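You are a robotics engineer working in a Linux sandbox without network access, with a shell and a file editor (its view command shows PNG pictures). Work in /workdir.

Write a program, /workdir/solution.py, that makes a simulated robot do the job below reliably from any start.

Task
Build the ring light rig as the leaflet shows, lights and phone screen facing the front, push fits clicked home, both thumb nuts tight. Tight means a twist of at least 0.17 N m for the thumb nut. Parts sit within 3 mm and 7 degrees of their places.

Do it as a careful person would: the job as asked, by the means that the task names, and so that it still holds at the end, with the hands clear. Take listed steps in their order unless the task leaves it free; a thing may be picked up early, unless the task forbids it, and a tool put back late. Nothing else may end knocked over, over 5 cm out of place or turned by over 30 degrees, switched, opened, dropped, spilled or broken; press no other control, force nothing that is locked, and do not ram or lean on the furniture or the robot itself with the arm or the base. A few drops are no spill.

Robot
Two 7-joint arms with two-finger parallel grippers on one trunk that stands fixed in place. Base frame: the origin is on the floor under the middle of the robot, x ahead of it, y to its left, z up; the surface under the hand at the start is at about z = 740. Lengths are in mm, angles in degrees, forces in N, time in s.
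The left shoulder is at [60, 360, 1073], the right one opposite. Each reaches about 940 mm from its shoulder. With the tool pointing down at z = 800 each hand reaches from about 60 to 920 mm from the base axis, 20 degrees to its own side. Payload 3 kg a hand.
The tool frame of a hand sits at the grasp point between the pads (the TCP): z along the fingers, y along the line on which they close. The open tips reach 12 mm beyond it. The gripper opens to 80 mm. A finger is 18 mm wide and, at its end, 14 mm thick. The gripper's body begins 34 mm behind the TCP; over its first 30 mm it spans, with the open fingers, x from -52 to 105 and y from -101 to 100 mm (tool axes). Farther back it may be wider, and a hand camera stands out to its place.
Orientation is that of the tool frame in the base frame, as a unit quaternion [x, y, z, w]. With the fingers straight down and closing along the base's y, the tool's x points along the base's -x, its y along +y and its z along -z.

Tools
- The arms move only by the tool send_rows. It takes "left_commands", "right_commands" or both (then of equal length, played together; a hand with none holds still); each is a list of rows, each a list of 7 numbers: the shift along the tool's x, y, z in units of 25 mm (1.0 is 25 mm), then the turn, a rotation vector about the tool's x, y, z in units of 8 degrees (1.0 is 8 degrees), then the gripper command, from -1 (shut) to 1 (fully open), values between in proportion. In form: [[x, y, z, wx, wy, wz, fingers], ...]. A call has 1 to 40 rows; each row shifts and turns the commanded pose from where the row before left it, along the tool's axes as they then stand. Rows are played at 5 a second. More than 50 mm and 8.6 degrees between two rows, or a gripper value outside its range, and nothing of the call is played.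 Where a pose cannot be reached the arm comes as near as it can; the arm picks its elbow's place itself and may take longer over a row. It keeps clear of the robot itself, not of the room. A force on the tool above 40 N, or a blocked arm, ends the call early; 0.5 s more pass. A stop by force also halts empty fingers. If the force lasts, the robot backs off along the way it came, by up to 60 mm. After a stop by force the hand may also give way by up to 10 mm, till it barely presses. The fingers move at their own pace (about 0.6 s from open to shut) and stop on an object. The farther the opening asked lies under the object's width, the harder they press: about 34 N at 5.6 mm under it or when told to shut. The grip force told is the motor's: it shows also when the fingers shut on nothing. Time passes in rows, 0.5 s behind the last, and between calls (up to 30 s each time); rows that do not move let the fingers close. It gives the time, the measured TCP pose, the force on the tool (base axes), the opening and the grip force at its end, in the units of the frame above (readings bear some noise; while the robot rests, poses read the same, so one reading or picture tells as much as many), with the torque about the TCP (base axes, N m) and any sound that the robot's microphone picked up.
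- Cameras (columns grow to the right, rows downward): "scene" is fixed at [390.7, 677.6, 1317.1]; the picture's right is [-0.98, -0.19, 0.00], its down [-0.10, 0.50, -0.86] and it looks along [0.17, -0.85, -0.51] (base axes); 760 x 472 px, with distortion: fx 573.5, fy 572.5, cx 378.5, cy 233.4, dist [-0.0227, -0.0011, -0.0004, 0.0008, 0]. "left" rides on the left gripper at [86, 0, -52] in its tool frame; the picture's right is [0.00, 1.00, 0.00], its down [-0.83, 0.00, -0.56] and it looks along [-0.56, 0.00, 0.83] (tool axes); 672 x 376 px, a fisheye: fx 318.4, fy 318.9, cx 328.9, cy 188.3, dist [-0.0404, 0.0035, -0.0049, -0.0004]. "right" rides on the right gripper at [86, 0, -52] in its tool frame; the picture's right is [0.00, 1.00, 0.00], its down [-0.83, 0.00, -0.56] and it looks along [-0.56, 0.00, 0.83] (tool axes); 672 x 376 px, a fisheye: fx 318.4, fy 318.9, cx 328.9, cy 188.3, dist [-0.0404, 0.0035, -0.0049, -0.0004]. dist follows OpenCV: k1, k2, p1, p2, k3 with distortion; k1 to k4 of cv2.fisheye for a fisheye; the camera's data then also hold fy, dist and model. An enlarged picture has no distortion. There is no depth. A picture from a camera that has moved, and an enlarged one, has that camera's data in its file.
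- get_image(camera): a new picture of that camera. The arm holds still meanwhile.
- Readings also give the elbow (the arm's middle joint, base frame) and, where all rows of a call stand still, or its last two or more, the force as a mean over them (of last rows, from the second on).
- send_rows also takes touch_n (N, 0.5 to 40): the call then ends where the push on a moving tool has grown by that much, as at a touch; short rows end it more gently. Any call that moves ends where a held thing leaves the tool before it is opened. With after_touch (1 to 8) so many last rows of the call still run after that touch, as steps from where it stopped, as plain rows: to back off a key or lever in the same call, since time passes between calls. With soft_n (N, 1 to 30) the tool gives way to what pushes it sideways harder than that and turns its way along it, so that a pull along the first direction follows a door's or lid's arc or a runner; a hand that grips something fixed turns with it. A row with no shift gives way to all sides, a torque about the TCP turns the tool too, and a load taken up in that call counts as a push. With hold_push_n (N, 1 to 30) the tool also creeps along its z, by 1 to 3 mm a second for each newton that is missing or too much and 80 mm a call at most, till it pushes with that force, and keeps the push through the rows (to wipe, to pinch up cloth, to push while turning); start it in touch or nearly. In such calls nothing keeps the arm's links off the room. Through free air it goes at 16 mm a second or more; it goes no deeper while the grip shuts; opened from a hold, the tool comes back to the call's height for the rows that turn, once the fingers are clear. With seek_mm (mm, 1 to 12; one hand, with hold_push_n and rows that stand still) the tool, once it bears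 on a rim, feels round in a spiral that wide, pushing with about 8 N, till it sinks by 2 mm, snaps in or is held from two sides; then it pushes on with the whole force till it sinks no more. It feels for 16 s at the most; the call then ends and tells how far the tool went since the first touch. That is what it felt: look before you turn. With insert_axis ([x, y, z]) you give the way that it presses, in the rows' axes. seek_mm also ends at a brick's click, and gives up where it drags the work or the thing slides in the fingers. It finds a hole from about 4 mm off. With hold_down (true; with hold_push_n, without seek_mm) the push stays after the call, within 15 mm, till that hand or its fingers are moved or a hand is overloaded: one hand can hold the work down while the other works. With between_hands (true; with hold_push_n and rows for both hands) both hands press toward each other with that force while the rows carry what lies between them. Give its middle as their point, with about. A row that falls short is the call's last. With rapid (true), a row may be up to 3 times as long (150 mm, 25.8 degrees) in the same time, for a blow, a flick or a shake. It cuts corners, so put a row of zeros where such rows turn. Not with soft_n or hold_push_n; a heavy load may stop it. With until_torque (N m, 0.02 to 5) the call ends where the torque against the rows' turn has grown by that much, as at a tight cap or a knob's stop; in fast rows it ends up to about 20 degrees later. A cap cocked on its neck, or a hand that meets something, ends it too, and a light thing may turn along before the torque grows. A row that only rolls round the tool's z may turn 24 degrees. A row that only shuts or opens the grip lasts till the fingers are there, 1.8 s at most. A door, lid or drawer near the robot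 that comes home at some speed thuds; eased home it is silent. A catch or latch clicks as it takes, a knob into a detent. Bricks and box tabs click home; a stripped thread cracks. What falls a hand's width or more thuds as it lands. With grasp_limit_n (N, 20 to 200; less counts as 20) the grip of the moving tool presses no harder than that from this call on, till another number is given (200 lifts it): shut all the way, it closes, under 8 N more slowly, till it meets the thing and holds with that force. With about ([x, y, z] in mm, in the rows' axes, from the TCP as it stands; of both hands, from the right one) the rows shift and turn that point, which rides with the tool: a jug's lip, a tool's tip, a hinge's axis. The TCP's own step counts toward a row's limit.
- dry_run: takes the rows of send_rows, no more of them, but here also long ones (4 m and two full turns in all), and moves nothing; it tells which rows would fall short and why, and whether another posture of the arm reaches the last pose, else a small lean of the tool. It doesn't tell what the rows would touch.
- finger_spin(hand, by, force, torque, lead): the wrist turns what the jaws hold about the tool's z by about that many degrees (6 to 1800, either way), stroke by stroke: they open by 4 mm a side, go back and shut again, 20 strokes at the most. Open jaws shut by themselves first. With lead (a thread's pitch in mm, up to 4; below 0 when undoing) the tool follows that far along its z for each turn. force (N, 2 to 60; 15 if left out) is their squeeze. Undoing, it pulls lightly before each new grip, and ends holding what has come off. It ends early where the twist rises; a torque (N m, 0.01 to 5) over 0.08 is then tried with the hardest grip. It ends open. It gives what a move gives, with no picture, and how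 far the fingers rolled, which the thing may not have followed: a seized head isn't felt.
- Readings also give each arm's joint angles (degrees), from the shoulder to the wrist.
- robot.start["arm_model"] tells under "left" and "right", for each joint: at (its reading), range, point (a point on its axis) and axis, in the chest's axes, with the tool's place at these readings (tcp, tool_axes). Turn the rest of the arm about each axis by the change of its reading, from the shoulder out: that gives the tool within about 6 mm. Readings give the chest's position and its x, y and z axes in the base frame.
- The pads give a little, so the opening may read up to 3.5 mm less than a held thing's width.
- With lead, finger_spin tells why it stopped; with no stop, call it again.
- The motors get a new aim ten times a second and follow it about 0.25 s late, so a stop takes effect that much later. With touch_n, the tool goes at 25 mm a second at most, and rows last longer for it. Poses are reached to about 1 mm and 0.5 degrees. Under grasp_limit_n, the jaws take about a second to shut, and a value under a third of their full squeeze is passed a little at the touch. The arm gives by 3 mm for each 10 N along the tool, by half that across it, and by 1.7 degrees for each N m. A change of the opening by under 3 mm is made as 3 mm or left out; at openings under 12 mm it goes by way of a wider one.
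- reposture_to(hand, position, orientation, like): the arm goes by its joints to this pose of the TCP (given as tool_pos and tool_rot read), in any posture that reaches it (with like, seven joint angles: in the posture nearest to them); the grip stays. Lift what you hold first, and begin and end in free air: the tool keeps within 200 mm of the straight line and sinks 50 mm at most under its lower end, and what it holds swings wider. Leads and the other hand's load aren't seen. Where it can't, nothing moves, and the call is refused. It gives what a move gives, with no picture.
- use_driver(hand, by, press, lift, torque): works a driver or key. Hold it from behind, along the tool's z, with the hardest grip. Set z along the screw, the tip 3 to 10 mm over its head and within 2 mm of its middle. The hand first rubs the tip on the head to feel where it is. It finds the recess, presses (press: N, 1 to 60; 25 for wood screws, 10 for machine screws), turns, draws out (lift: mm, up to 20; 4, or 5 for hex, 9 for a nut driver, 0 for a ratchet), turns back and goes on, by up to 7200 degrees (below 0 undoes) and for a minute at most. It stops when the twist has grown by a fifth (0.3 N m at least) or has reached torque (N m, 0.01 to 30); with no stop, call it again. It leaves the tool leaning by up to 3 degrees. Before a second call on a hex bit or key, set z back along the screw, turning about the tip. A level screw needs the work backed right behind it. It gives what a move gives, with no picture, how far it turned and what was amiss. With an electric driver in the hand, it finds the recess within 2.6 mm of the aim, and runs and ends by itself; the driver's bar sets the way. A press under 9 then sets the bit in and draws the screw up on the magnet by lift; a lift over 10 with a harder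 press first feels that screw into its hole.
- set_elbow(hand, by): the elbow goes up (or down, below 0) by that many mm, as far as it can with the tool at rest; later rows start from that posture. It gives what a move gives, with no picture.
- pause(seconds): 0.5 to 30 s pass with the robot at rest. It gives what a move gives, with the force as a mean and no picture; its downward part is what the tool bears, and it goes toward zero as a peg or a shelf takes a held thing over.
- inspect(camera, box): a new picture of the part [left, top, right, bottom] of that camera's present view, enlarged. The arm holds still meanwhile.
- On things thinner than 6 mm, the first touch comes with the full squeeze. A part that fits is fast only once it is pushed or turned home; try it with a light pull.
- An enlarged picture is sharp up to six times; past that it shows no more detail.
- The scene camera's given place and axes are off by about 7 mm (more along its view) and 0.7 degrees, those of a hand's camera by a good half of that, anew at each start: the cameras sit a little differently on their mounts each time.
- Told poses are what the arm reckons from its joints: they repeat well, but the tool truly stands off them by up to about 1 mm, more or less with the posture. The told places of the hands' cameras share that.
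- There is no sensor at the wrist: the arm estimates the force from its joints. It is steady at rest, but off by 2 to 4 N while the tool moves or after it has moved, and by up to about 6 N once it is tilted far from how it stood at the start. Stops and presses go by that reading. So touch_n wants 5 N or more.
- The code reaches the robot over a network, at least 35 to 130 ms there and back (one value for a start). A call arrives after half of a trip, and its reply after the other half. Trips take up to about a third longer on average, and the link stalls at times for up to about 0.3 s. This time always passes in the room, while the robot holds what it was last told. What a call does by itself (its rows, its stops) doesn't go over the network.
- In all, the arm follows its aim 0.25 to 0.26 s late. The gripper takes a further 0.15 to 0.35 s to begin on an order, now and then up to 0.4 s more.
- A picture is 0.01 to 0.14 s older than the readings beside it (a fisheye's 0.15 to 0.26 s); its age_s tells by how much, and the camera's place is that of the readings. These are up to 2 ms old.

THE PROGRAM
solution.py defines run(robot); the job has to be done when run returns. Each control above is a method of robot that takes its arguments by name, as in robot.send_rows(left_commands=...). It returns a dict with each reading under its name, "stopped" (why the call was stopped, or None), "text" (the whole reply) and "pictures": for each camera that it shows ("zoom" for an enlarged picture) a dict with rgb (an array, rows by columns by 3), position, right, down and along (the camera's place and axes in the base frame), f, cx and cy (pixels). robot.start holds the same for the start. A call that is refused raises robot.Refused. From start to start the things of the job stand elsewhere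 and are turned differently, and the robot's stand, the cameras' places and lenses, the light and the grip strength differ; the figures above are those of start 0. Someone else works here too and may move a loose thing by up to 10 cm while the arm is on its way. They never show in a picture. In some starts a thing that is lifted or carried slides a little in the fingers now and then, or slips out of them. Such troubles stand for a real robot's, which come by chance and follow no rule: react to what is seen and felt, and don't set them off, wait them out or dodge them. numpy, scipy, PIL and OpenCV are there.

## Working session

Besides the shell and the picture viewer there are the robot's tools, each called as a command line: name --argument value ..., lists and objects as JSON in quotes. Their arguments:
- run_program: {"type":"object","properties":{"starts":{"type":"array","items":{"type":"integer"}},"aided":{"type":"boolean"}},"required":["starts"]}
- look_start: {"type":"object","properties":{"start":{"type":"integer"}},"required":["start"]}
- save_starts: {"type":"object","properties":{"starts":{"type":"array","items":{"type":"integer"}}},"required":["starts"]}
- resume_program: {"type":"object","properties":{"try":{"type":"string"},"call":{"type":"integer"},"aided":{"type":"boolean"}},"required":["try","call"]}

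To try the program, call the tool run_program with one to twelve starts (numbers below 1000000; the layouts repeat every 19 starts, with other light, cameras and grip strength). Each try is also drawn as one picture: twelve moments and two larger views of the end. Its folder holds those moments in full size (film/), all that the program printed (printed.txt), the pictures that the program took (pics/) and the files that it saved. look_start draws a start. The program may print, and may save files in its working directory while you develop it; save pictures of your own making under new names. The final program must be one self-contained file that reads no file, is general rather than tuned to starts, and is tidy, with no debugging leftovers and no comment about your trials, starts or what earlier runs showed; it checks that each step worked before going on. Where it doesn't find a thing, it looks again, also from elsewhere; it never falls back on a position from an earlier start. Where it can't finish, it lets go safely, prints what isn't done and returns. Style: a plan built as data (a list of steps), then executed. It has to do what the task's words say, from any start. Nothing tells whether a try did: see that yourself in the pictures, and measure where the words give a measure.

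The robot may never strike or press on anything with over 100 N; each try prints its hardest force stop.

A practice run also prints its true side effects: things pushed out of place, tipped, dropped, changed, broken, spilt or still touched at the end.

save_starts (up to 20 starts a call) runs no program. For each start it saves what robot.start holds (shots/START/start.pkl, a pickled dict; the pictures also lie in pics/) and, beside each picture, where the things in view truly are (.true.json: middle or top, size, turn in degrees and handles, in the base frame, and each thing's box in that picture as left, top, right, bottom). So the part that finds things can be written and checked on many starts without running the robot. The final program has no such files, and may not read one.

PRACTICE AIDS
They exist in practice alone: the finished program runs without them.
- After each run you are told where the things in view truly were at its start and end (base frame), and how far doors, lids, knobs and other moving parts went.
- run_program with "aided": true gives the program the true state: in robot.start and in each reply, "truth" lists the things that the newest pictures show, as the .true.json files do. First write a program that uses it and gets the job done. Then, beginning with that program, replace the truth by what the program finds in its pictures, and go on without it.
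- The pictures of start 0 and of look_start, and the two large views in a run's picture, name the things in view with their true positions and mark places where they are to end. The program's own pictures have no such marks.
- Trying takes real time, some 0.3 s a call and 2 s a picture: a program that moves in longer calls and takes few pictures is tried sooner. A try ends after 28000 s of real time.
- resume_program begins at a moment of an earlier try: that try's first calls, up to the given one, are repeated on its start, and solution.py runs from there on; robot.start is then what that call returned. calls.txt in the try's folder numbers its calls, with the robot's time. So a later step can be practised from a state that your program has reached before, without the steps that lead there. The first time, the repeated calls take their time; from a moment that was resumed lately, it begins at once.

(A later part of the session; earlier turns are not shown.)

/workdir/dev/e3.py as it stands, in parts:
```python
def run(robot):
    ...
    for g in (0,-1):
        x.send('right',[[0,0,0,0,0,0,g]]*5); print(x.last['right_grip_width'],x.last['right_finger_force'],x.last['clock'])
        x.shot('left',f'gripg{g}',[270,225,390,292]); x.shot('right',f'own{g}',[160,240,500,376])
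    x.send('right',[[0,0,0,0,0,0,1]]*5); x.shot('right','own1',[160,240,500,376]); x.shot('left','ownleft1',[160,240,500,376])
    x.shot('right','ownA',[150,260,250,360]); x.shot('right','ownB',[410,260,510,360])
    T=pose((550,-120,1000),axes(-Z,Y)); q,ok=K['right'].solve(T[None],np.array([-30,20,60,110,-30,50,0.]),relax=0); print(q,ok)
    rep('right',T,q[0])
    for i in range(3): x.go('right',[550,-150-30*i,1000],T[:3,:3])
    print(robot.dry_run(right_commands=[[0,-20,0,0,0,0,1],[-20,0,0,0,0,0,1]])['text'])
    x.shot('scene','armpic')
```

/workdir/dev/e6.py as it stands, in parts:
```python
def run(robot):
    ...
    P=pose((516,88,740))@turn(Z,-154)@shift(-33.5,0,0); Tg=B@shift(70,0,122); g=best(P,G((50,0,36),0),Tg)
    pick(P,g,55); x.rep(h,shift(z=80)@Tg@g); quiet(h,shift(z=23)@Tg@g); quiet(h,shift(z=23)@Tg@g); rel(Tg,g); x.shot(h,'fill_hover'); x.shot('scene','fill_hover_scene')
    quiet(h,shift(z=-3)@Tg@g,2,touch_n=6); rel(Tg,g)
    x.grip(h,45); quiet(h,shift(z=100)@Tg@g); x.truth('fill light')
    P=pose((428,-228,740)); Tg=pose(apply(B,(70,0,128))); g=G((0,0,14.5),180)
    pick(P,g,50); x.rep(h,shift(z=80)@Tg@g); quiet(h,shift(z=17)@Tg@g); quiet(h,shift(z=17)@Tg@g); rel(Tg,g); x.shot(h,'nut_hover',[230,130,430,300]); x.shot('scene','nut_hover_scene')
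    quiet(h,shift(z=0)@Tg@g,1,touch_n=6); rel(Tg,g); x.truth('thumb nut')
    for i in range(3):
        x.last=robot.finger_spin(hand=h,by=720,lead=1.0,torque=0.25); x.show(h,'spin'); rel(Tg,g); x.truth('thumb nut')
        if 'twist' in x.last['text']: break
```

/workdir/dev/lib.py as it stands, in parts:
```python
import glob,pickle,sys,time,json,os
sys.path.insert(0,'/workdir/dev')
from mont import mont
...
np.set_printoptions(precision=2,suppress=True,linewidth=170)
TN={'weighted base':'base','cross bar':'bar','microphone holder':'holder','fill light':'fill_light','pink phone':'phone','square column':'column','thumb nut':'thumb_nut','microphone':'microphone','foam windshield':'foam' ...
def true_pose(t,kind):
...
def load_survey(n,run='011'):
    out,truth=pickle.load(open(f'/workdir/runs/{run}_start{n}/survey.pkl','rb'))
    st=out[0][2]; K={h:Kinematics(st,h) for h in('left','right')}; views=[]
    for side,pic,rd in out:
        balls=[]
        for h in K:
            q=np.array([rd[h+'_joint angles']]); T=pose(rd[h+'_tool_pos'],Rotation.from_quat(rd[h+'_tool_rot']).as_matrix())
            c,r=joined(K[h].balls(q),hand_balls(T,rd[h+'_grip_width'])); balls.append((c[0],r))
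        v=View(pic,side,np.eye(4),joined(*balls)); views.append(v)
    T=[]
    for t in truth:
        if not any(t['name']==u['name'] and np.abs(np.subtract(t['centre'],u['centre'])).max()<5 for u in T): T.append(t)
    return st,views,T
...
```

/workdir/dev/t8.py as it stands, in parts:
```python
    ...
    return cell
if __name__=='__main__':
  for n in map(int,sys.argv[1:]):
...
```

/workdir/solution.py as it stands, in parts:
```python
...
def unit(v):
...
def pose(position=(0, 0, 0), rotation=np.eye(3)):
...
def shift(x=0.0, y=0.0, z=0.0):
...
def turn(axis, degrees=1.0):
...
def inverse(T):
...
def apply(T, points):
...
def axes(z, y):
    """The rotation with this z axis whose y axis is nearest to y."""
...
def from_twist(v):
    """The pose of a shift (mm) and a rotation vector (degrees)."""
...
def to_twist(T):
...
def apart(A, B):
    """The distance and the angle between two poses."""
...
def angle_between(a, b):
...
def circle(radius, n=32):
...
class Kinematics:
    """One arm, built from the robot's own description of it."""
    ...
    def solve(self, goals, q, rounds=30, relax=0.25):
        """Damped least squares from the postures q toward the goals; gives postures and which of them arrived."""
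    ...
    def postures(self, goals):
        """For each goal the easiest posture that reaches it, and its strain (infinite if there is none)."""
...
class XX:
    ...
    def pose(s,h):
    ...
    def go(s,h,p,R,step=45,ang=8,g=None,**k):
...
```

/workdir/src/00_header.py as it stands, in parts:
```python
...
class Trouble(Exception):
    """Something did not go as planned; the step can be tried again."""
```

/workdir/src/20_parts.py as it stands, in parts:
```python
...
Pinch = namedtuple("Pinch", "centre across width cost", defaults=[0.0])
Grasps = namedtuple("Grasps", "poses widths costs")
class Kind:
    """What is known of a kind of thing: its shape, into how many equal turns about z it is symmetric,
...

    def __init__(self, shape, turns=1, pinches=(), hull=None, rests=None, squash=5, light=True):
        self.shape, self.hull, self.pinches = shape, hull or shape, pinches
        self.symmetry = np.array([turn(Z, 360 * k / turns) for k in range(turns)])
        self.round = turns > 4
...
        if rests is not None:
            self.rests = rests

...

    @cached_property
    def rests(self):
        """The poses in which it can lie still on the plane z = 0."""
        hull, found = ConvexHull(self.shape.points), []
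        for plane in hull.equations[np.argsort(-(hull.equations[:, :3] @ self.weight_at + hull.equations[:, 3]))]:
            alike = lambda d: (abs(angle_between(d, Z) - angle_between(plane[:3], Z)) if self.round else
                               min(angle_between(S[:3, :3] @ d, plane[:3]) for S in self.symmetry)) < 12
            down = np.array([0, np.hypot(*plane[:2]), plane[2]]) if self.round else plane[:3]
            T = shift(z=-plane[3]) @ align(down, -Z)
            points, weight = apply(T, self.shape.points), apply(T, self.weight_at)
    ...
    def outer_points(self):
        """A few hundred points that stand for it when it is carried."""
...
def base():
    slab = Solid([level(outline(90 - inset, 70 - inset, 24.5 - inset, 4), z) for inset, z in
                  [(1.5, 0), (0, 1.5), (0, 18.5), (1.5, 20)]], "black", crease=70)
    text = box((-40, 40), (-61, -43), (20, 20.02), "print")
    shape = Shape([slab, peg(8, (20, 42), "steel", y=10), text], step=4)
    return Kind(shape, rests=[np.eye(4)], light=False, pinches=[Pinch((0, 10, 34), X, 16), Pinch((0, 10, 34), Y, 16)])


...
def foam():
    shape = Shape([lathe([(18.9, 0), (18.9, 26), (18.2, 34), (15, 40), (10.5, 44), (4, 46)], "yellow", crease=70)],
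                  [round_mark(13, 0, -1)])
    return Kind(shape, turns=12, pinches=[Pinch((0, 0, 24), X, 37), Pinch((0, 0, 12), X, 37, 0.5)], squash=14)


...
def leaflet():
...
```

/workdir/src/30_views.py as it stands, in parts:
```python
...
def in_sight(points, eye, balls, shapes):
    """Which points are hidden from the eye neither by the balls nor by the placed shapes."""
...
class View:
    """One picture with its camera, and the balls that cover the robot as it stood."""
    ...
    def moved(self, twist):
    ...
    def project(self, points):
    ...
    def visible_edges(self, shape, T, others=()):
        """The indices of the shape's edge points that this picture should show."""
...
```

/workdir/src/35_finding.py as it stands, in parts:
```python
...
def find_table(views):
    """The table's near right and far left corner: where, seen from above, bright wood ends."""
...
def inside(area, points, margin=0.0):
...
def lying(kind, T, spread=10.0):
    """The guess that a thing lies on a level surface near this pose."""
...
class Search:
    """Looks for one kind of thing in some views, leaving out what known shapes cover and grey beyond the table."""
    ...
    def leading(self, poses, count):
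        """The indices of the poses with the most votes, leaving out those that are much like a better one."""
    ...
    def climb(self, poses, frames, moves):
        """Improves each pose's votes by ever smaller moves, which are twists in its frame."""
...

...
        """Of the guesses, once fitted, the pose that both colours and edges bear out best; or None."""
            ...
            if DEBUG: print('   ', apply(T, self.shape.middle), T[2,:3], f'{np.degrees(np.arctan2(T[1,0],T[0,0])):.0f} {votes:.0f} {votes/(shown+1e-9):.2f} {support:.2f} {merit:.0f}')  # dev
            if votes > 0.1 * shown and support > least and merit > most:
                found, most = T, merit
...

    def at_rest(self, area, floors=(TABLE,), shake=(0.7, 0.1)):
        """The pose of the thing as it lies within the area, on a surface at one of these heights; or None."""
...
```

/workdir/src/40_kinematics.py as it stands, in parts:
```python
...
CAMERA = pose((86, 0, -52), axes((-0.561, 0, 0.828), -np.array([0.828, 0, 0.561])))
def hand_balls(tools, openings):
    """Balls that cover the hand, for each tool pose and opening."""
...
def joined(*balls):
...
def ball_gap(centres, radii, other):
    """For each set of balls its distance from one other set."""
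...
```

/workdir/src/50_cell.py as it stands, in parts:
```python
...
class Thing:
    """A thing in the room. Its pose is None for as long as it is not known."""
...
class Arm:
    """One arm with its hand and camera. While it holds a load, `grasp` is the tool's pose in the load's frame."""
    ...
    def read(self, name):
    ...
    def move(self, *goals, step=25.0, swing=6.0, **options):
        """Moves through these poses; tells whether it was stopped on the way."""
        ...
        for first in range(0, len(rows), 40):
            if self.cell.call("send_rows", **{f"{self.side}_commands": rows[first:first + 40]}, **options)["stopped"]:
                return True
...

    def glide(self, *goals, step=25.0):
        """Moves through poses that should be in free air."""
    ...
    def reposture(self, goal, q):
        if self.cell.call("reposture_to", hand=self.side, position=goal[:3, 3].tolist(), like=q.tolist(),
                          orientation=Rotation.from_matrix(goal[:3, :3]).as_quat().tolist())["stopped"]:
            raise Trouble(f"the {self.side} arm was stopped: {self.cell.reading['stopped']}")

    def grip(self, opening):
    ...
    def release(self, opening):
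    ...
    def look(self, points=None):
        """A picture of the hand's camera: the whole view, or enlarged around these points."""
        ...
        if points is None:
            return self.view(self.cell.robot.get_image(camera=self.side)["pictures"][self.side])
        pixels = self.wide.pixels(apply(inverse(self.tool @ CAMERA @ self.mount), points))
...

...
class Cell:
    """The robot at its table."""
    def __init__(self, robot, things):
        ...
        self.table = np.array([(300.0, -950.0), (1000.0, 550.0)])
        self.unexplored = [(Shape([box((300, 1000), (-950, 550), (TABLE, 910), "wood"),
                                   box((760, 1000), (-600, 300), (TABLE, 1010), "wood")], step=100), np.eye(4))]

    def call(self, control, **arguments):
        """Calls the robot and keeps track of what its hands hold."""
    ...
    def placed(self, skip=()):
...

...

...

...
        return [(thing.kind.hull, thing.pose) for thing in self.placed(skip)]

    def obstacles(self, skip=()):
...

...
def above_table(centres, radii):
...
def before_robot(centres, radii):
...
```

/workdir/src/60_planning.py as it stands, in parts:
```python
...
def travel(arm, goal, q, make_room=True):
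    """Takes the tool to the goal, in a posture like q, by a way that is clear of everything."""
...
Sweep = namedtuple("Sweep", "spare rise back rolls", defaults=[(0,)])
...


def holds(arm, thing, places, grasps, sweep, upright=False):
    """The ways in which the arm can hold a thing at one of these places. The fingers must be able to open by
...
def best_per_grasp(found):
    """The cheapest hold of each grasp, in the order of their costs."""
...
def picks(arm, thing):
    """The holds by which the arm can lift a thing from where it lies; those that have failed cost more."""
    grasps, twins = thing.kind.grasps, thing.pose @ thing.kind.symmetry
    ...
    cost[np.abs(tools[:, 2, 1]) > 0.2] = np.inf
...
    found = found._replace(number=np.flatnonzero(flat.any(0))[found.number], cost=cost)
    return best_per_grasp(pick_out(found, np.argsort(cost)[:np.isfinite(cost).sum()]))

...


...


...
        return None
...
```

```bash
cd /workdir && python3 - <<'E'
s=open('src/60_planning.py').read()
i=s.index('def direct_route(')
s=s[:i]+'''def puts(arm, task, grasps):
    """The holds, of these grasps, by which the arm can put a task's thing at its goal."""
    return holds(arm, task.thing, task.goal @ task.thing.kind.symmetry, grasps, task.sweep, task.upright)


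def present_grasp(arm):
    return Grasps(arm.grasp[None], np.array([arm.held_width]), np.zeros(1))


def exchange(giver, thing, grasp, width, wanted):
    """How a giver with this grasp can hand a thing over so that the taker has one of the wanted holds; or None."""
    taker, cell, rng = giver.other, giver.cell, np.random.default_rng(0)
    seconds = (thing.kind.symmetry[:, None] @ wanted.grasp).reshape(-1, 4, 4)
    widths, cost = np.tile(wanted.width, len(thing.kind.symmetry)), np.tile(wanted.cost, len(thing.kind.symmetry))
    given = joined(*[(centres[0], radii) for back in (0, 20, 40, 60)
                     for centres, radii in [hand_balls(grasp @ shift(z=-back), min(width + 10, 80))]])
    for back in (0, 20, 45):
        gap = ball_gap(*hand_balls(seconds @ shift(z=-back), np.minimum(widths + 14, 80)), given)
        seconds, widths, cost = seconds[gap > 3], widths[gap > 3], (cost + np.clip(1 - gap / 15, 0, 1))[gap > 3]
    if not len(cost):
        return None
    cost = cost + seconds[:, :3, 2] @ grasp[:3, 2]
    pair = rng.choice(np.argsort(cost)[:40], 6000)
    at = np.tile(np.eye(4), (len(pair), 1, 1))
    at[:, :3, :3] = Rotation.random(len(pair), rng).as_matrix()
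    at[:, :3, 3] = rng.uniform((cell.table[0, 0] + 70, -220, 860), (cell.table[0, 0] + 260, 220, 1100), (len(pair), 3))
    at = at @ shift(*-grasp[:3, 3])
    tools, toward = {giver: at @ grasp, taker: at @ seconds[pair]}, -np.sign(giver.model.shoulder[1])
    keep = np.all([(T[:, 2, 2] < 0.1) & (T[:, 0, 2] > -0.5) for T in tools.values()], 0)
    keep = np.flatnonzero(keep & (toward * (tools[giver][:, 1, 2] - tools[taker][:, 1, 2]) > 0.5))[:400]
    at, pair, total, q = at[keep], pair[keep], cost[pair[keep]] + at[keep, 2, 3] / 150 - 6, {}
    points = apply(at, thing.kind.outer_points)
    free = np.minimum(cell.room(points, np.zeros(points.shape[1]), [thing], 40), above_table(points, 0))
    for arm in tools:
        tools[arm] = tools[arm][keep]
        q[arm], strain = arm.model.postures(tools[arm])
        back, reached = arm.model.solve(tools[arm] @ shift(z=-70), q[arm], 10, relax=0.0)
        for balls in arm.balls(q[arm]), arm.balls(back):
            free = np.min([free, cell.room(*balls, [thing], 40), above_table(*balls)], 0)
        total = np.where(reached, total + strain, np.inf)
    for k in np.argsort(np.where(free > 30, total, np.inf))[:30]:
        arms = [arm.model.balls(q[arm][k]) for arm in (giver, taker)]
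        wholes = [(centres[0], radii) for arm in (taker, giver) for centres, radii in [arm.balls(q[arm][k][None])]]
        if free[k] > 30 and total[k] < 30 and min(ball_gap(*links, whole)[0] for links, whole in zip(arms, wholes)) > 40:
            return Exchange(total[k], at[k], seconds[pair[k]], widths[pair[k]], q[giver][k], q[taker][k])
    return None


def route(task, options):
    """The cheapest way to get a task's thing to its goal, given each arm's picks: directly or by a handover."""
    best = Route(np.inf, None, None)
    for arm, found in options.items():
        for first in range(0, len(found.cost), 24):
            some = pick_out(found, slice(first, first + 24))
            if some.cost[0] > best.cost - 0.3:
                break
            ends = puts(arm, task, Grasps(some.grasp, some.width, some.cost))
            if len(ends.cost) and ends.cost[0] < best.cost:
                best = Route(ends.cost[0], arm, pick_out(some, ends.number[0]))
    for arm, found in options.items():
        if best.cost > HANDOVER + 3 and len(found.cost) and task.thing.kind.light:
            wanted, tried = best_per_grasp(puts(arm.other, task, task.thing.kind.grasps)), []
            for hold in (pick_out(found, k) for k in range(len(found.cost) * bool(len(wanted.cost)))):
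                if len(tried) < 10 and hold.cost + wanted.cost[0] + HANDOVER < best.cost and not alike(hold.grasp, tried, 25):
                    tried.append(hold.grasp)
                    meeting = exchange(arm, task.thing, hold.grasp, hold.width, wanted)
                    if meeting and hold.cost + meeting.cost + HANDOVER < best.cost:
                        best = Route(hold.cost + meeting.cost + HANDOVER, arm, hold)
    return best


def alike(T, others, within):
    """Whether one of the other poses is within so many mm and degrees of this one."""
    return any(max(apart(T, other)) < within for other in others)


def free_spots(cell, thing, turned, wish):
    """Poses on the table, turned in one of these ways, at which the thing is clear of all else; those near the
    wished position and with room about them come first."""
    spots = np.mgrid[tuple(slice(low, high, 15) for low, high in cell.table.T)].reshape(2, -1).T
    spots = np.array([shift(x, y, TABLE) for x, y in spots[np.argsort(np.linalg.norm(spots - wish, axis=1))[:2000]]])
    poses = (spots[:, None] @ turned).reshape(-1, 4, 4)
    points = thing.kind.outer_points[::2]
    poses = poses[inside(cell.table, apply(poses, points), 15).all(1)]
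    room = np.concatenate([cell.room(apply(part, points), np.zeros(len(points)), [thing], 40)
                           for part in np.array_split(poses, 1 + len(poses) // 1000)])
    cost = np.linalg.norm(poses[:, :2, 3] - wish, axis=1) / 100 + 3 * (1 - room / 40) ** 2
    return poses[room > 12][np.argsort(cost[room > 12])]


def viewpoint(eye, focus, subjects):
    """A pose and posture in which a free hand's camera sees these things near the focus, from another side than
    the other hand's camera does."""
    cell, worker = eye.cell, eye.other
    shapes, busy = [(thing.kind.hull, thing.pose) for thing in cell.placed()], worker.balls()
    groups = []
    for thing in subjects:
        points = apply(thing.pose, thing.kind.hull.skin + thing.kind.hull.skin_normal)
        points = points[np.argsort(np.linalg.norm(points - focus, axis=1))[:300]]
        groups.append(points[::max(1, len(points) // 40)])
    first = unit((worker.tool @ CAMERA)[:3, 3] - focus)
    tools, cost = [eye.tool], [-1.0]
    for azimuth, elevation, far in itertools.product(range(0, 360, 20), (12, 28, 48), (220, 320, 450)):
        outward = (turn(Z, azimuth) @ turn(Y, -elevation))[:3, 0]
        if np.linalg.norm(focus + far * outward - eye.model.shoulder) < 850:
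            for roll in (0, 50, -50, 100, -100, 180):
                tools.append(pose(focus + far * outward, axes(-outward, Z)) @ turn(Z, roll) @ inverse(CAMERA))
                cost.append(0.0)
    tools, cost = np.array(tools), np.array(cost)
    if angle_between(apply(inverse(tools[0] @ CAMERA), focus), Z) > 18:
        cost[0] = np.inf
    hand = hand_balls(tools, eye.width)
    free = np.min([cell.room(*hand, enough=40), above_table(*hand), before_robot(*hand), ball_gap(*hand, busy) - 20], 0)
    tools, cost = tools[free > 35], cost[free > 35]
    q, strain = eye.model.postures(tools)
    links = eye.model.balls(q)
    free = np.min([cell.room(*links, enough=40), above_table(*links), ball_gap(*links, busy) - 20], 0)
    cameras = (tools @ CAMERA)[:, :3, 3]
    cost += np.where(free > 35, strain, np.inf) + np.linalg.norm(cameras - focus, axis=1) / 200
    cost += 1 / (1.01 - (unit(cameras - focus) @ first) ** 2) + np.linalg.norm(q - eye.joints, axis=1) / 150
    seen = {}
    for k in np.flatnonzero(np.isfinite(cost)):
        key = tuple(cameras[k].round())
        if key not in seen:
            seen[key] = sum(np.log(0.01 + in_sight(points, cameras[k], busy, shapes).mean()) for points in groups)
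        cost[k] -= 1.5 * seen[key]
    if not np.isfinite(cost).any():
        raise Trouble(f"the {eye.side} camera finds no place to look from")
    return tools[np.argmin(cost)], q[np.argmin(cost)]


'''
s=s.replace('''PICKING = Sweep(spare=16, rise=50, back=70)
''','''Task = namedtuple("Task", "thing goal sweep upright", defaults=[False])
Route = namedtuple("Route", "cost arm hold")
Exchange = namedtuple("Exchange", "cost at grasp width giver_q taker_q")
PICKING, LAYING = Sweep(spare=16, rise=50, back=70), Sweep(spare=12, rise=35, back=60)
HANDOVER = 6.0
''').replace('''    for bad in thing.bad_grasps:
        cost += 3 * (np.linalg.norm(tools - bad, axis=1) < (0.4, 0.4, 0.4, 12)).all(1)
''','''    cost += [3 * alike(tool, thing.bad_grasps, 15) for tool in tools]
''').replace("from where it lies, without those that have failed.","from where it lies; those that have failed cost more.")
open('src/60_planning.py','w').write(s)
s=open('src/20_parts.py').read()
s=s.replace("squash=5):","squash=5, light=True):").replace("self.weight_at, self.squash = shape.skin.mean(0), squash","self.weight_at, self.squash, self.light = shape.skin.mean(0), squash, light").replace("return Kind(shape, rests=[np.eye(4)], pinches=[Pinch((0, 10, 34), X","return Kind(shape, rests=[np.eye(4)], light=False, pinches=[Pinch((0, 10, 34), X")
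s=s.replace("Pinch((0, 0, 12), X, 37, 0.5)])","Pinch((0, 0, 12), X, 37, 0.5)], squash=14)")
open('src/20_parts.py','w').write(s)
E
cat > src/65_looking.py <<'E'
# ---------------------------------------------------------------------------------------------
# Looking
# ---------------------------------------------------------------------------------------------

# Hand, the camera's position, the spot it looks at, and where the bottom of its picture points.
LOOKOUTS = [
    ("right", (620, -580, 1190), (590, -480, TABLE), -X),
    ("left", (620, 230, 1190), (590, 100, TABLE), -X),
    ("left", (300, 150, 1190), (600, 80, TABLE), X),
    ("right", (620, -200, 1190), (610, -220, TABLE), -X),
    ("right", (300, -400, 1190), (660, -330, TABLE), X),
]
MORE_LOOKOUTS = [
    ("left", (480, 0, 1170), (780, -100, TABLE), X),
    ("right", (480, -600, 1120), (780, -500, TABLE), X),
    ("left", (480, 400, 1120), (760, 250, TABLE), X),
]


def look_from(cell, lookouts):
    views = []
    for side, position, spot, down in lookouts:
        arm = cell.arms[SIDES.index(side)]
        tool = pose(position, axes(np.subtract(spot, position), down)) @ inverse(CAMERA)
        try:
            travel(arm, tool, arm.model.postures([tool])[0][0])
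        except Trouble as trouble:
            print(f"A look is left out: {trouble}")
        views.append(arm.look())
    return views


def calibrate(cell, views, reach):
    """Fits all that was found, and the hand cameras' mounts, to the views; gives the views corrected."""
    things = [thing for thing in cell.placed() if thing.kind.pinches]
    result = fit([lying(thing.kind, thing.pose) for thing in things], views, cell.shapes(things), reach, (0.5, 0.05), (4, 0.5))
    for thing, T in zip(things, result.poses):
        thing.pose = T
    for arm, twist in zip(cell.arms, result.mounts):
        arm.mount = arm.mount @ from_twist(twist)
    return [view.moved(result.mounts[SIDES.index(view.side)]) for view in views]


def find(cell, thing, views, area=None, shake=(1, 0.15)):
    """Searches the views for a thing lying on the table or on the base."""
    floors = (TABLE,) if cell.unexplored or not thing.kind.light else (TABLE, TABLE + 20)
    search = Search(thing.kind, views, cell.shapes([thing]), cell.table)
    thing.pose = search.at_rest(cell.table if area is None else area, floors, shake)
    if thing.name == "phone" and thing.pose is not None and thing.pose[2, 2] > 0.9:
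        cell.things["phone rest"].pose = thing.pose @ shift(z=TABLE - thing.pose[2, 3])


def explore(cell):
    """Finds the table and all things on it, the large ones first, and calibrates the hand cameras on them."""
    views = look_from(cell, LOOKOUTS)
    for arm in cell.arms:
        arm.wood = np.mean([view.wood for view in views if view.side == arm.side], 0)
    cell.table = find_table(views)
    for more in ([], MORE_LOOKOUTS):
        if cell.missing():
            views += look_from(cell, more)
        for thing in cell.missing():
            find(cell, thing, views, shake=(1, 0.15) if cell.placed() else (3, 0.4))
            if thing.name in ("base", "cross bar") and thing.pose is not None:
                views = calibrate(cell, views, 10)
    if cell.missing():
        raise Trouble("not found: " + ", ".join(thing.name for thing in cell.missing()))
    calibrate(cell, views, 4)
    cell.unexplored = []
    trace_survey(cell, views)  # dev


def look_around(cell):
    """Finds what is lost, and whatever else no longer lies where it did."""
    views = []
    for lookouts in (LOOKOUTS, MORE_LOOKOUTS):
        views += look_from(cell, lookouts)
        for thing in cell.placed():
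            if thing.kind.pinches and not thing.mounted:
                search = Search(thing.kind, views, cell.shapes([thing]), cell.table)
                thing.pose = search.best([lying(thing.kind, thing.pose, 4)], least=0.33)
        for thing in cell.missing():
            find(cell, thing, views)
        trace_survey(cell, views)  # dev
        if not cell.missing():
            return
    raise Trouble("not found: " + ", ".join(thing.name for thing in cell.missing()))


def around(thing, margin=10.0):
    """The corners of a box around a thing."""
    shape = thing.kind.shape
    return apply(thing.pose, np.array(list(itertools.product(*zip(shape.low - margin, shape.high + margin)))))


def locate(arm, thing):
    """Measures a loose thing before the hand, and searches if it is gone. Tells whether it lay where expected."""
    cell, before = arm.cell, thing.pose
    view = arm.look(around(thing))
    found = Search(thing.kind, [view], cell.shapes([thing]), cell.table).best([lying(thing.kind, before, 5)], (0.1, 0.02), 0.33)
    trace_look(cell, [view], [thing], [found], "locate")  # dev
    if found is not None and max(apart(found, before)) < 7:
        thing.pose = found
        return True
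    views = [view, arm.look()]
    find(cell, thing, views, apply(before, thing.kind.shape.middle)[:2] + np.array([[-170], [170]]))
    trace_look(cell, views, [thing], [thing.pose], "search")  # dev
    if thing.pose is None:
        raise Trouble(f"the {thing.name} is no longer where it was")
    thing.settle(thing.pose, before)
    return max(apart(thing.pose, before)) < 7


def in_fingers(arm, spread):
    """The guess that the load is about where it was, but for sliding between the pads."""
    return Guess(arm.load.kind.shape, arm.load.pose, arm.tool, np.array([spread, 0.6, spread, 1.0, spread, 1.0]))


def on_rig(thing, spread=3.0):
    return Guess(thing.kind.shape, thing.pose, thing.pose, np.array([spread, spread, 1.0, 0.7, 0.7, spread]))


def both_look(cell, focus, things):
    points = np.vstack([apply(thing.pose, thing.kind.shape.edge) for thing in things])
    near = np.linalg.norm(points - focus, axis=1)
    points = np.vstack([points[near < max(70, 1.5 * near.min())], focus + 25 * np.eye(3), focus - 25 * np.eye(3)])
    return [arm.look(points) for arm in cell.arms]


def find_rig(cell):
    """Searches for the base near where it was, and moves all that is mounted on it along."""
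    base, rig = cell.things["base"], [thing for thing in cell.placed() if thing.mounted]
    views, before = [arm.look() for arm in cell.arms], base.pose
    area = before[:2, 3] + np.array([[-170], [170]])
    found = Search(base.kind, views, cell.shapes(rig + [base]), cell.table).at_rest(area)
    if found is None:
        raise Trouble("the base cannot be seen")
    for thing in rig:
        thing.pose = found @ inverse(before) @ thing.pose
    return max(apart(found, before)) < 5


def measure(arm, host, focus, reach):
    """Measures the load and the host together, with both cameras; tells whether the pictures bore both out."""
    cell, load = arm.cell, arm.load
    views = both_look(cell, focus, [load, host])
    others = cell.shapes([load, host])
    result = fit([in_fingers(arm, 5), on_rig(host)], views, others, reach)
    if result.support[0] < 0.35:
        search = Search(load.kind, views, cell.shapes([load]), cell.table)
        starts = np.array([arm.tool @ shift(x, 0, z) @ turn(Y, a) for x in (-6, 6) for z in (-6, 6) for a in range(-40, 41, 20)])
        poses = search.climb(starts @ inverse(arm.grasp), starts, np.eye(6)[[0, 2, 4]])
        guesses = [in_fingers(arm, 8)._replace(pose=T) for T in [load.pose, *poses[search.leading(poses, 4)]]]
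        result = max([fit([guess, on_rig(host)], views, others) for guess in guesses], key=lambda fitted: fitted.support[0])
    trace_look(cell, views, [load, host], result.poses, f"measure {result.support.round(2)}")  # dev
    if result.support.min() > 0.22:
        load.pose, host.pose = result.poses
        arm.grasp = inverse(load.pose) @ arm.tool
    return result.support.min() > 0.22


E
cat > src/70_skills.py <<'E'
# ---------------------------------------------------------------------------------------------
# Skills
# ---------------------------------------------------------------------------------------------

TOUCH = 8.0
HOVER = 30.0


def pick(cell, task):
    """Lifts a task's thing by a grasp from which it can get to its goal; gives the arm that holds it."""
    thing = task.thing
    for _ in range(4):
        _, arm, hold = route(task, {arm: picks(arm, thing) for arm in cell.arms})
        if arm is None:
            raise Trouble(f"no hand can get the {thing.name} to its place")
        thing.pose = hold.place
        travel(arm, hold.place @ hold.grasp @ shift(z=-PICKING.back), hold.q)
        arm.grip(hold.width + PICKING.spare)
        if not locate(arm, thing):
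            continue
        goal, hover = thing.pose @ hold.grasp, arm.tool
        arm.move(goal @ shift(z=-0.6 * PICKING.back), goal, touch_n=TOUCH)
        try:
            if apart(arm.tool, goal)[0] > 3:
                raise Trouble(f"the fingers met something on the way to the {thing.name}")
            arm.take(thing, hold.width)
        except Trouble:
            arm.move(hover)
            if locate(arm, thing):
                thing.bad_grasps.append(goal)
            continue
        arm.glide(shift(z=0.5 * PICKING.rise) @ arm.tool, shift(z=PICKING.rise) @ arm.tool, step=10)
        return arm
    raise Trouble(f"the {thing.name} could not be picked up")


def hand_over(giver, task):
    """Passes the load to the other hand, in a grasp by which that can put it at its goal."""
    taker, thing, cell = giver.other, giver.load, giver.cell
    wanted = best_per_grasp(puts(taker, task, thing.kind.grasps))
    meeting = exchange(giver, thing, giver.grasp, giver.held_width, wanted)
    if meeting is None:
        put_aside(giver)
        raise Trouble(f"the {thing.name} has to be taken anew")
    travel(giver, meeting.at @ giver.grasp, meeting.giver_q)
    travel(taker, thing.pose @ meeting.grasp @ shift(z=-70), meeting.taker_q)
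    taker.grip(meeting.width + 14)
    views = both_look(cell, apply(thing.pose, meeting.grasp[:3, 3]), [thing])
    result = fit([in_fingers(giver, 6)], views, cell.shapes([thing]), 12)
    trace_look(cell, views, [thing], result.poses, f"handover {result.support.round(2)}")  # dev
    giver.grasp = inverse(result.poses[0]) @ giver.tool
    goal, hover = result.poses[0] @ meeting.grasp, taker.tool
    taker.move(goal @ shift(z=-45), goal, touch_n=TOUCH)
    try:
        if apart(taker.tool, goal)[0] > 3:
            raise Trouble(f"the hands met while passing the {thing.name}")
        taker.take(thing, meeting.width)
    except Trouble:
        taker.move(hover)
        raise
    giver.release(giver.held_width + 12)
    giver.glide(giver.tool @ shift(z=-70), step=12)
    return taker


def bring(cell, task):
    """Gets a task's thing above its goal, into a hand that can put it there; gives that arm and the exact goal."""
    arm = cell.holder(task.thing) or pick(cell, task)
    if not len(puts(arm, task, present_grasp(arm)).cost):
        arm = hand_over(arm, task)
    ends = puts(arm, task, present_grasp(arm))
    if not len(ends.cost):
        put_aside(arm)
        raise Trouble(f"the {task.thing.name} has to be taken anew")
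    best = np.argmin(ends.cost + np.linalg.norm(ends.q - arm.joints, axis=1) / 200)
    travel(arm, shift(z=task.sweep.rise) @ ends.place[best] @ arm.grasp, ends.q[best])
    return arm, ends.place[best]


def let_go(arm, sweep):
    arm.release(arm.held_width + sweep.spare + 2)
    arm.glide(arm.tool @ shift(z=-sweep.back), step=12)


def lay_down(arm, place):
    """Lowers the load from just above a place on the table until it stands, and lets go."""
    thing = arm.load
    arm.move(shift(z=6) @ place @ arm.grasp, step=8, touch_n=TOUCH)
    arm.move(shift(z=-8) @ place @ arm.grasp, step=1.5, touch_n=TOUCH)
    thing.pose = shift(z=place[2, 3] - thing.pose[2, 3]) @ thing.pose
    let_go(arm, LAYING)


def put_aside(arm):
    """Lays the load on a free spot of the table, in any pose in which it can lie."""
    thing, cell = arm.load, arm.cell
    rests = [rest for rest in thing.kind.rests if apply(rest, thing.kind.shape.points)[:, 2].min() < 1]
    turned = np.array([turn(Z, yaw) @ rest for rest in rests for yaw in range(0, 360, 45)])
    turned = turned[(turned @ arm.grasp)[:, 2, 2] < -0.3]
    if len(turned):
        places = free_spots(cell, thing, turned[:16], (cell.table[0, 0] + 180, 0.4 * arm.model.shoulder[1]))[:3000:7]
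        ends = holds(arm, thing, places, present_grasp(arm), LAYING)
        if len(ends.cost):
            travel(arm, shift(z=LAYING.rise) @ ends.place[0] @ arm.grasp, ends.q[0])
            return lay_down(arm, ends.place[0])
    raise Trouble(f"there is no place to lay the {thing.name} down")


def task_of(cell, step):
    rolls = (-30, 0, 30) if step.skill is screw_on else (0,)
    return Task(cell.things[step.part], cell.things[step.host].pose @ shift(*step.seat),
                Sweep(10, step.depth + HOVER, 60, rolls), step.skill is screw_on)


def building_cost(cell, place, limit):
    """The cost of all later steps, were the base to stand at this place."""
    poses, total = {thing: thing.pose for thing in cell.things.values()}, 0.0
    cell.things["base"].pose = place
    for step in PLAN:
        if step.host and total < limit:
            task = task_of(cell, step)
            total += min(route(task, {arm: picks(arm, task.thing) for arm in cell.arms}).cost, 100) ** 1.5
            task.thing.pose = task.goal
    for thing, T in poses.items():
        thing.pose = T
    return total


def stand(cell, step):
    """Stands the base where all parts can be brought to it, with its front toward the robot."""
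    base, tried = cell.things[step.part], []
    turned = np.array([turn(Z, yaw - 90) for yaw in (0, -15, 15, -30, 30)])
    best, least = None, np.inf
    for place in free_spots(cell, base, turned, (cell.table[0, 0] + 200, -130)):
        if len(tried) < 14 and not any(apart(place, other)[0] + 2 * apart(place, other)[1] < 65 for other in tried):
            tried.append(place)
            cost = building_cost(cell, place, least)
            trace(f"base at {to_twist(place)[[0, 1, 5]].round()}: {cost:.1f}")  # dev
            if cost < least and route(Task(base, place, LAYING, True), {arm: picks(arm, base) for arm in cell.arms}).arm:
                best, least = place, cost
    if best is None:
        raise Trouble("there is no free place for the base")
    arm, place = bring(cell, Task(base, best, LAYING, True))
    lay_down(arm, place)
    locate(arm, base)
    base.mounted = True


def seat_of(cell, step):
    """The pose that the part is to have on its host, turned most like the pose that it has."""
    part = cell.things[step.part]
    return part.kind.twin(cell.things[step.host].pose @ shift(*step.seat), part.pose)


def offset(cell, step):
    """The twist by which the part is off its seat."""
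    twist = to_twist(inverse(seat_of(cell, step)) @ cell.things[step.part].pose)
    return twist * (1, 1, 1, 1, 1, not cell.things[step.part].kind.round)


def steer(arm, goal):
    """Moves to a goal nearby, and again while the readings show the tool beside it."""
    for _ in range(4):
        if arm.move(goal, step=8, swing=3, touch_n=TOUCH) or np.linalg.norm((arm.tool - goal)[:2, 3]) < 0.35:
            break


def line_up(cell, step):
    """Brings the part to just above its host's peg, stud or socket; gives the arm that holds it."""
    part, host = cell.things[step.part], cell.things[step.host]
    arm, place = bring(cell, task_of(cell, step))
    focus = apply(place, (0, 0, step.depth + 5))
    travel(arm.other, *viewpoint(arm.other, focus, [part, host]))
    for gap, reach in ((HOVER, 10), (6, 4), (4, 3)):
        if not measure(arm, host, focus, reach):
            if not find_rig(cell):
                raise Trouble("the rig has been moved")
            raise Trouble(f"the {part.name} cannot be made out above the {host.name}")
        off = offset(cell, step)
        trace(f"{part.name} off {off.round(1)}")  # dev
        steer(arm, seat_of(cell, step) @ shift(z=step.depth + (6 if gap > 6 else 2.5)) @ arm.grasp)
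        if gap <= 6 and np.linalg.norm(off[:2]) < 1.2 and np.linalg.norm(off[3:]) < 2:
            break
    return arm


def check(cell, step):
    """Measures how the part sits on its host."""
    part, host = cell.things[step.part], cell.things[step.host]
    views = both_look(cell, apply(part.pose, part.kind.shape.middle), [part, host])
    guess = Guess(part.kind.shape, part.pose, part.pose, np.array([2, 2, 6, 3, 3, 4.0]))
    result = fit([guess, on_rig(host)], views, cell.shapes([part, host]), 6)
    trace_look(cell, views, [part, host], result.poses, f"check {result.support.round(2)}")  # dev
    part.pose, host.pose = result.poses
    part.pose = part.kind.twin(part.pose, host.pose)
    trace(f"{part.name} sits {offset(cell, step).round(1)}")  # dev
    part.mounted = True


def set_on(cell, step):
    arm = line_up(cell, step)
    seat = seat_of(cell, step)
    arm.move(seat @ shift(z=-8) @ arm.grasp, step=1.5, touch_n=TOUCH)
    trace(f"lowered {offset(cell, step).round(1)}")  # dev
    let_go(arm, task_of(cell, step).sweep)
    check(cell, step)


def push_on(cell, step):
    arm = line_up(cell, step)
    seat = seat_of(cell, step)
    arm.move(seat @ shift(z=-8) @ arm.grasp, step=1.5, touch_n=TOUCH)
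    trace(f"lowered {offset(cell, step).round(1)}")  # dev
    arm.move(seat @ shift(z=-22) @ arm.grasp, step=1.0, touch_n=25)
    trace(f"pushed {offset(cell, step).round(1)}")  # dev
    let_go(arm, task_of(cell, step).sweep)
    check(cell, step)


def screw_on(cell, step):
    arm = line_up(cell, step)
    seat = seat_of(cell, step)
    arm.move(seat @ shift(z=-8) @ arm.grasp, step=1.0, touch_n=6)
    trace(f"lowered {offset(cell, step).round(1)}")  # dev
    nut = arm.load
    arm.load = None
    for _ in range(12):
        reply = cell.call("finger_spin", hand=arm.side, by=360 if step.seat[0] < 0 else 55, lead=1.0, torque=0.25)
        trace(reply["text"][:300])  # dev
        if reply["stopped"]:
            break
    nut.pose = arm.tool @ inverse(arm.grasp)
    arm.opening = arm.width
    let_go(arm, task_of(cell, step).sweep)
    check(cell, step)


E
cat > src/80_plan.py <<'E'
# ---------------------------------------------------------------------------------------------
# The plan
# ---------------------------------------------------------------------------------------------

# All things, in the order in which they are searched for.
THINGS = [("base", base), ("leaflet", leaflet), ("ring light", ring_light), ("cross bar", bar), ("phone", phone),
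          ("microphone holder", holder), ("phone cradle", cradle), ("fill light", fill_light),
          ("microphone", microphone), ("foam windshield", foam), ("first thumb nut", thumb_nut),
          ("second thumb nut", thumb_nut), ("column", column), ("phone rest", phone_rest)]

# A part goes on its host, at `seat` in the host's frame, coming straight down over the last `depth` mm.
Step = namedtuple("Step", "skill part host seat depth", defaults=[None, None, None])
PLAN = [
    Step(stand, "base"),
    Step(push_on, "column", "base", (0, 10, 20), 22),
    Step(set_on, "cross bar", "column", (0, 0, 90), 34),
    Step(set_on, "microphone holder", "cross bar", (-70, 0, 12), 19),
    Step(set_on, "fill light", "cross bar", (70, 0, 12), 19),
    Step(screw_on, "first thumb nut", "cross bar", (-70, 0, 18), 13),
    Step(screw_on, "second thumb nut", "cross bar", (70, 0, 18), 13),
    Step(push_on, "microphone", "microphone holder", (-56, 0, 6), 26),
    Step(push_on, "foam windshield", "microphone", (0, 0, 40), 31),
    Step(push_on, "ring light", "cross bar", (0, 0, 12), 22),
    Step(push_on, "phone cradle", "cross bar", (0, -52, 12), 18),
    Step(set_on, "phone", "phone cradle", (0, 0, 27), 27),
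]
TRIES = 3


def carry_out(cell, step):
    """Tries a step until it has worked; tells whether it has."""
    for _ in range(TRIES):
        try:
            if cell.unexplored:
                explore(cell)
            elif cell.missing():
                look_around(cell)
            step.skill(cell, step)
            return True
        except Trouble as trouble:
            print(f"{step.part}: {trouble}")
    return False


def run(robot):
    cell = Cell(robot, {name: Thing(name, kind()) for name, kind in THINGS})
    for step in PLAN:
        if trace_step(cell, step):  # dev
            continue  # dev
        if not carry_out(cell, step):
            print(f"Not done: {step.part}")
            break
E
python3 - <<'E'
s=open('/workdir/src/50_cell.py').read()
s=s.replace('''
    def settle(self, T, near):
        """Takes on a pose, or that twin of it which is turned most like `near`."""
        twins = T @ self.kind.symmetry
        self.pose = twins[np.argmax(np.sum(twins[:, :3, :3] * near[:3, :3], (1, 2)))]
''','')
s=s.replace('''    def obstacles(self''','''    def missing(self):
        return [thing for thing in self.things.values() if thing.pose is None and thing.name != "phone rest"]

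    def holder(self, thing):
        return next((arm for arm in self.arms if arm.load is thing), None)

    def shapes(self, skip=()):
        return [(thing.kind.hull, thing.pose) for thing in self.placed(skip)]

    def obstacles(self''').replace("return [(thing.kind.hull, thing.pose) for thing in self.placed(skip)] + self.unexplored","return self.shapes(skip) + self.unexplored")
open('/workdir/src/50_cell.py','w').write(s)
s=open('/workdir/src/20_parts.py').read()
s=s.replace('''    @cached_property
    def rests''','''    def twin(self, T, near):
        """Of the poses that its symmetry makes the same as T, the one that is turned most like `near`."""
        twins = T @ self.symmetry
        return twins[np.argmax(np.sum(twins[:, :3, :3] * near[:3, :3], (1, 2)))]

    @cached_property
    def rests''')
open('/workdir/src/20_parts.py','w').write(s)
s=open('/workdir/src/65_looking.py').read().replace("thing.settle(thing.pose, before)","thing.pose = thing.kind.twin(thing.pose, before)")
open('/workdir/src/65_looking.py','w').write(s)
s=open('/workdir/src/35_finding.py').read().replace("def best(self, guesses, shake=(0.7, 0.1)):","def best(self, guesses, shake=(0.7, 0.1), least=0.22):").replace("support > 0.22 and","support > least and")
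open('/workdir/src/35_finding.py','w').write(s)
E
cat > dev/hook.py <<'E'
# ---- development hooks
import pickle, base64, time, zlib
DEBUG = False
np.set_printoptions(precision=2, suppress=True, linewidth=200)
class Dev: calls=0; pics=0; clock=0; truth=[]; resume=None; stop=None; start=None; raw=True
def trace(text): print(f"[{Dev.calls} t{Dev.clock:.0f}] {text}")
def trace_call(cell, control, a):
    r=cell.reading; Dev.clock=r['clock']
    if control=='pause': return
    side=a.get('hand') or ('left' if 'left_commands' in a else 'right'); arm=cell.arms[SIDES.index(side)]
    rows=a.get(side+'_commands')
    extra={k:v for k,v in a.items() if k not in('hand','left_commands','right_commands','position','orientation','like')}
    trace(f"  {side[0]} {control[:6]} {len(rows) if rows else ''} {extra or ''} -> {r[side+'_tool_pos']} F{r[side+'_ft_force']} M{r[side+'_moment']} w{r[side+'_grip_width']}"
          +(f" dq{np.abs(arm.joints-a['like']).max():.0f}" if 'like' in a else '')+(f" HEARD {r['heard']}" if r.get('heard') else '')+(f" STOP {r['stopped'][:110]}" if r['stopped'] else ''))
TRUE_NAME={'base':'weighted base','phone':'pink phone','column':'square column','first thumb nut':'thumb nut','second thumb nut':'thumb nut'}
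def true_gap(thing,T):
    if T is None: return 'NONE'
    m=apply(T,thing.kind.hull.middle); c=[t for t in Dev.truth if t['name']==TRUE_NAME.get(thing.name,thing.name)]
    if not c: return ''
    t=min(c,key=lambda t:np.linalg.norm(m-t['centre'])); return f"vs truth {(m-t['centre']).round(1)} (z {t['foot_top_z']} yaw {t['yaw']} tilt {t['tilt']})"
def draw(view,items,others):
    im=np.ascontiguousarray(view.image[...,::-1].astype(np.uint8))
    for i,(sh,T) in enumerate(items):
        for u in view.project(apply(T,sh.edge[view.visible_edges(sh,T,items[:i]+items[i+1:]+others)])):
            cv2.circle(im,tuple((u*16).astype(int).tolist()),14,[(0,255,0),(255,0,255)][i%2],-1,cv2.LINE_AA,4)
    return im
def trace_look(cell, views, things, poses, text):
    Dev.pics+=1
    trace(f"#{Dev.pics} {text}: "+'; '.join(f"{t.name} {'' if T is None else apply(T,t.kind.hull.middle).round(1)} {true_gap(t,T)}" for t,T in zip(things,poses)))
    items=[(t.kind.shape,T) for t,T in zip(things,poses) if T is not None]
    ims=[draw(v,items,cell.shapes(things)) for v in views]; h=max(i.shape[0] for i in ims)
    cv2.imwrite(f"look{Dev.pics:03}.jpg",np.hstack([np.pad(i,((0,h-i.shape[0]),(0,0),(0,0))) for i in ims]))
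    keep(f"look{Dev.pics:03}",cell,views,dict(things=[t.name for t in things],poses=poses))
def keep(name,cell,views,more):
    if Dev.raw:
        slim=[{k:(cv2.imencode('.jpg',v.astype(np.uint8),[1,97])[1] if k=='image' else v) for k,v in view.__dict__.items() if k!='hues'} for view in views]
        pickle.dump(dict(views=slim,state=state_of(cell),truth=Dev.truth,**more),open(name+'.pkl','wb'))
def trace_survey(cell, views):
    Dev.pics+=1
    trace(f"#{Dev.pics} survey table {cell.table[0]} mounts {[to_twist(a.mount).round(1) for a in cell.arms]}")
    for t in cell.things.values(): print('     ',t.name,'' if t.pose is None else f"{apply(t.pose,t.kind.hull.middle).round()} up {t.pose[2,:3].round(1)}",true_gap(t,t.pose)[:32])
    ims=[draw(v,[(t.kind.shape,t.pose) for t in cell.placed()],[]) for v in views]; ims+=[0*ims[0]]*(len(ims)%2)
    cv2.imwrite(f"look{Dev.pics:03}.jpg",np.vstack([np.hstack(ims[k:k+2]) for k in range(0,len(ims),2)]))
    keep(f"look{Dev.pics:03}",cell,views,{})
def state_of(cell):
    return dict(things={n:{k:v for k,v in t.__dict__.items() if k!='kind'} for n,t in cell.things.items()},table=cell.table,explored=not cell.unexplored,calls=Dev.calls,pics=Dev.pics,start=Dev.start,
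        reading={k:v for k,v in cell.reading.items() if k not in('pictures','truth','text')},
        arms=[dict(mount=a.mount,wood=a.wood,opening=a.opening,grasp=a.grasp,held_width=a.held_width,load=a.load and a.load.name,wide={k:v for k,v in a.wide.__dict__.items() if k in('focal','centre','fisheye','lens','size')} if hasattr(a,'wide') else None) for a in cell.arms])
def restore(cell,s):
    for n,d in s['things'].items(): cell.things[n].__dict__.update(d)
    cell.table=s['table']
    if s['explored']: cell.unexplored=[]
    for a,d in zip(cell.arms,s['arms']):
        a.__dict__.update(d); a.load=d['load'] and cell.things[d['load']]
        if d['wide']: a.wide=View.__new__(View); a.wide.__dict__.update(d['wide'])
def trace_step(cell, step):
    k=PLAN.index(step)
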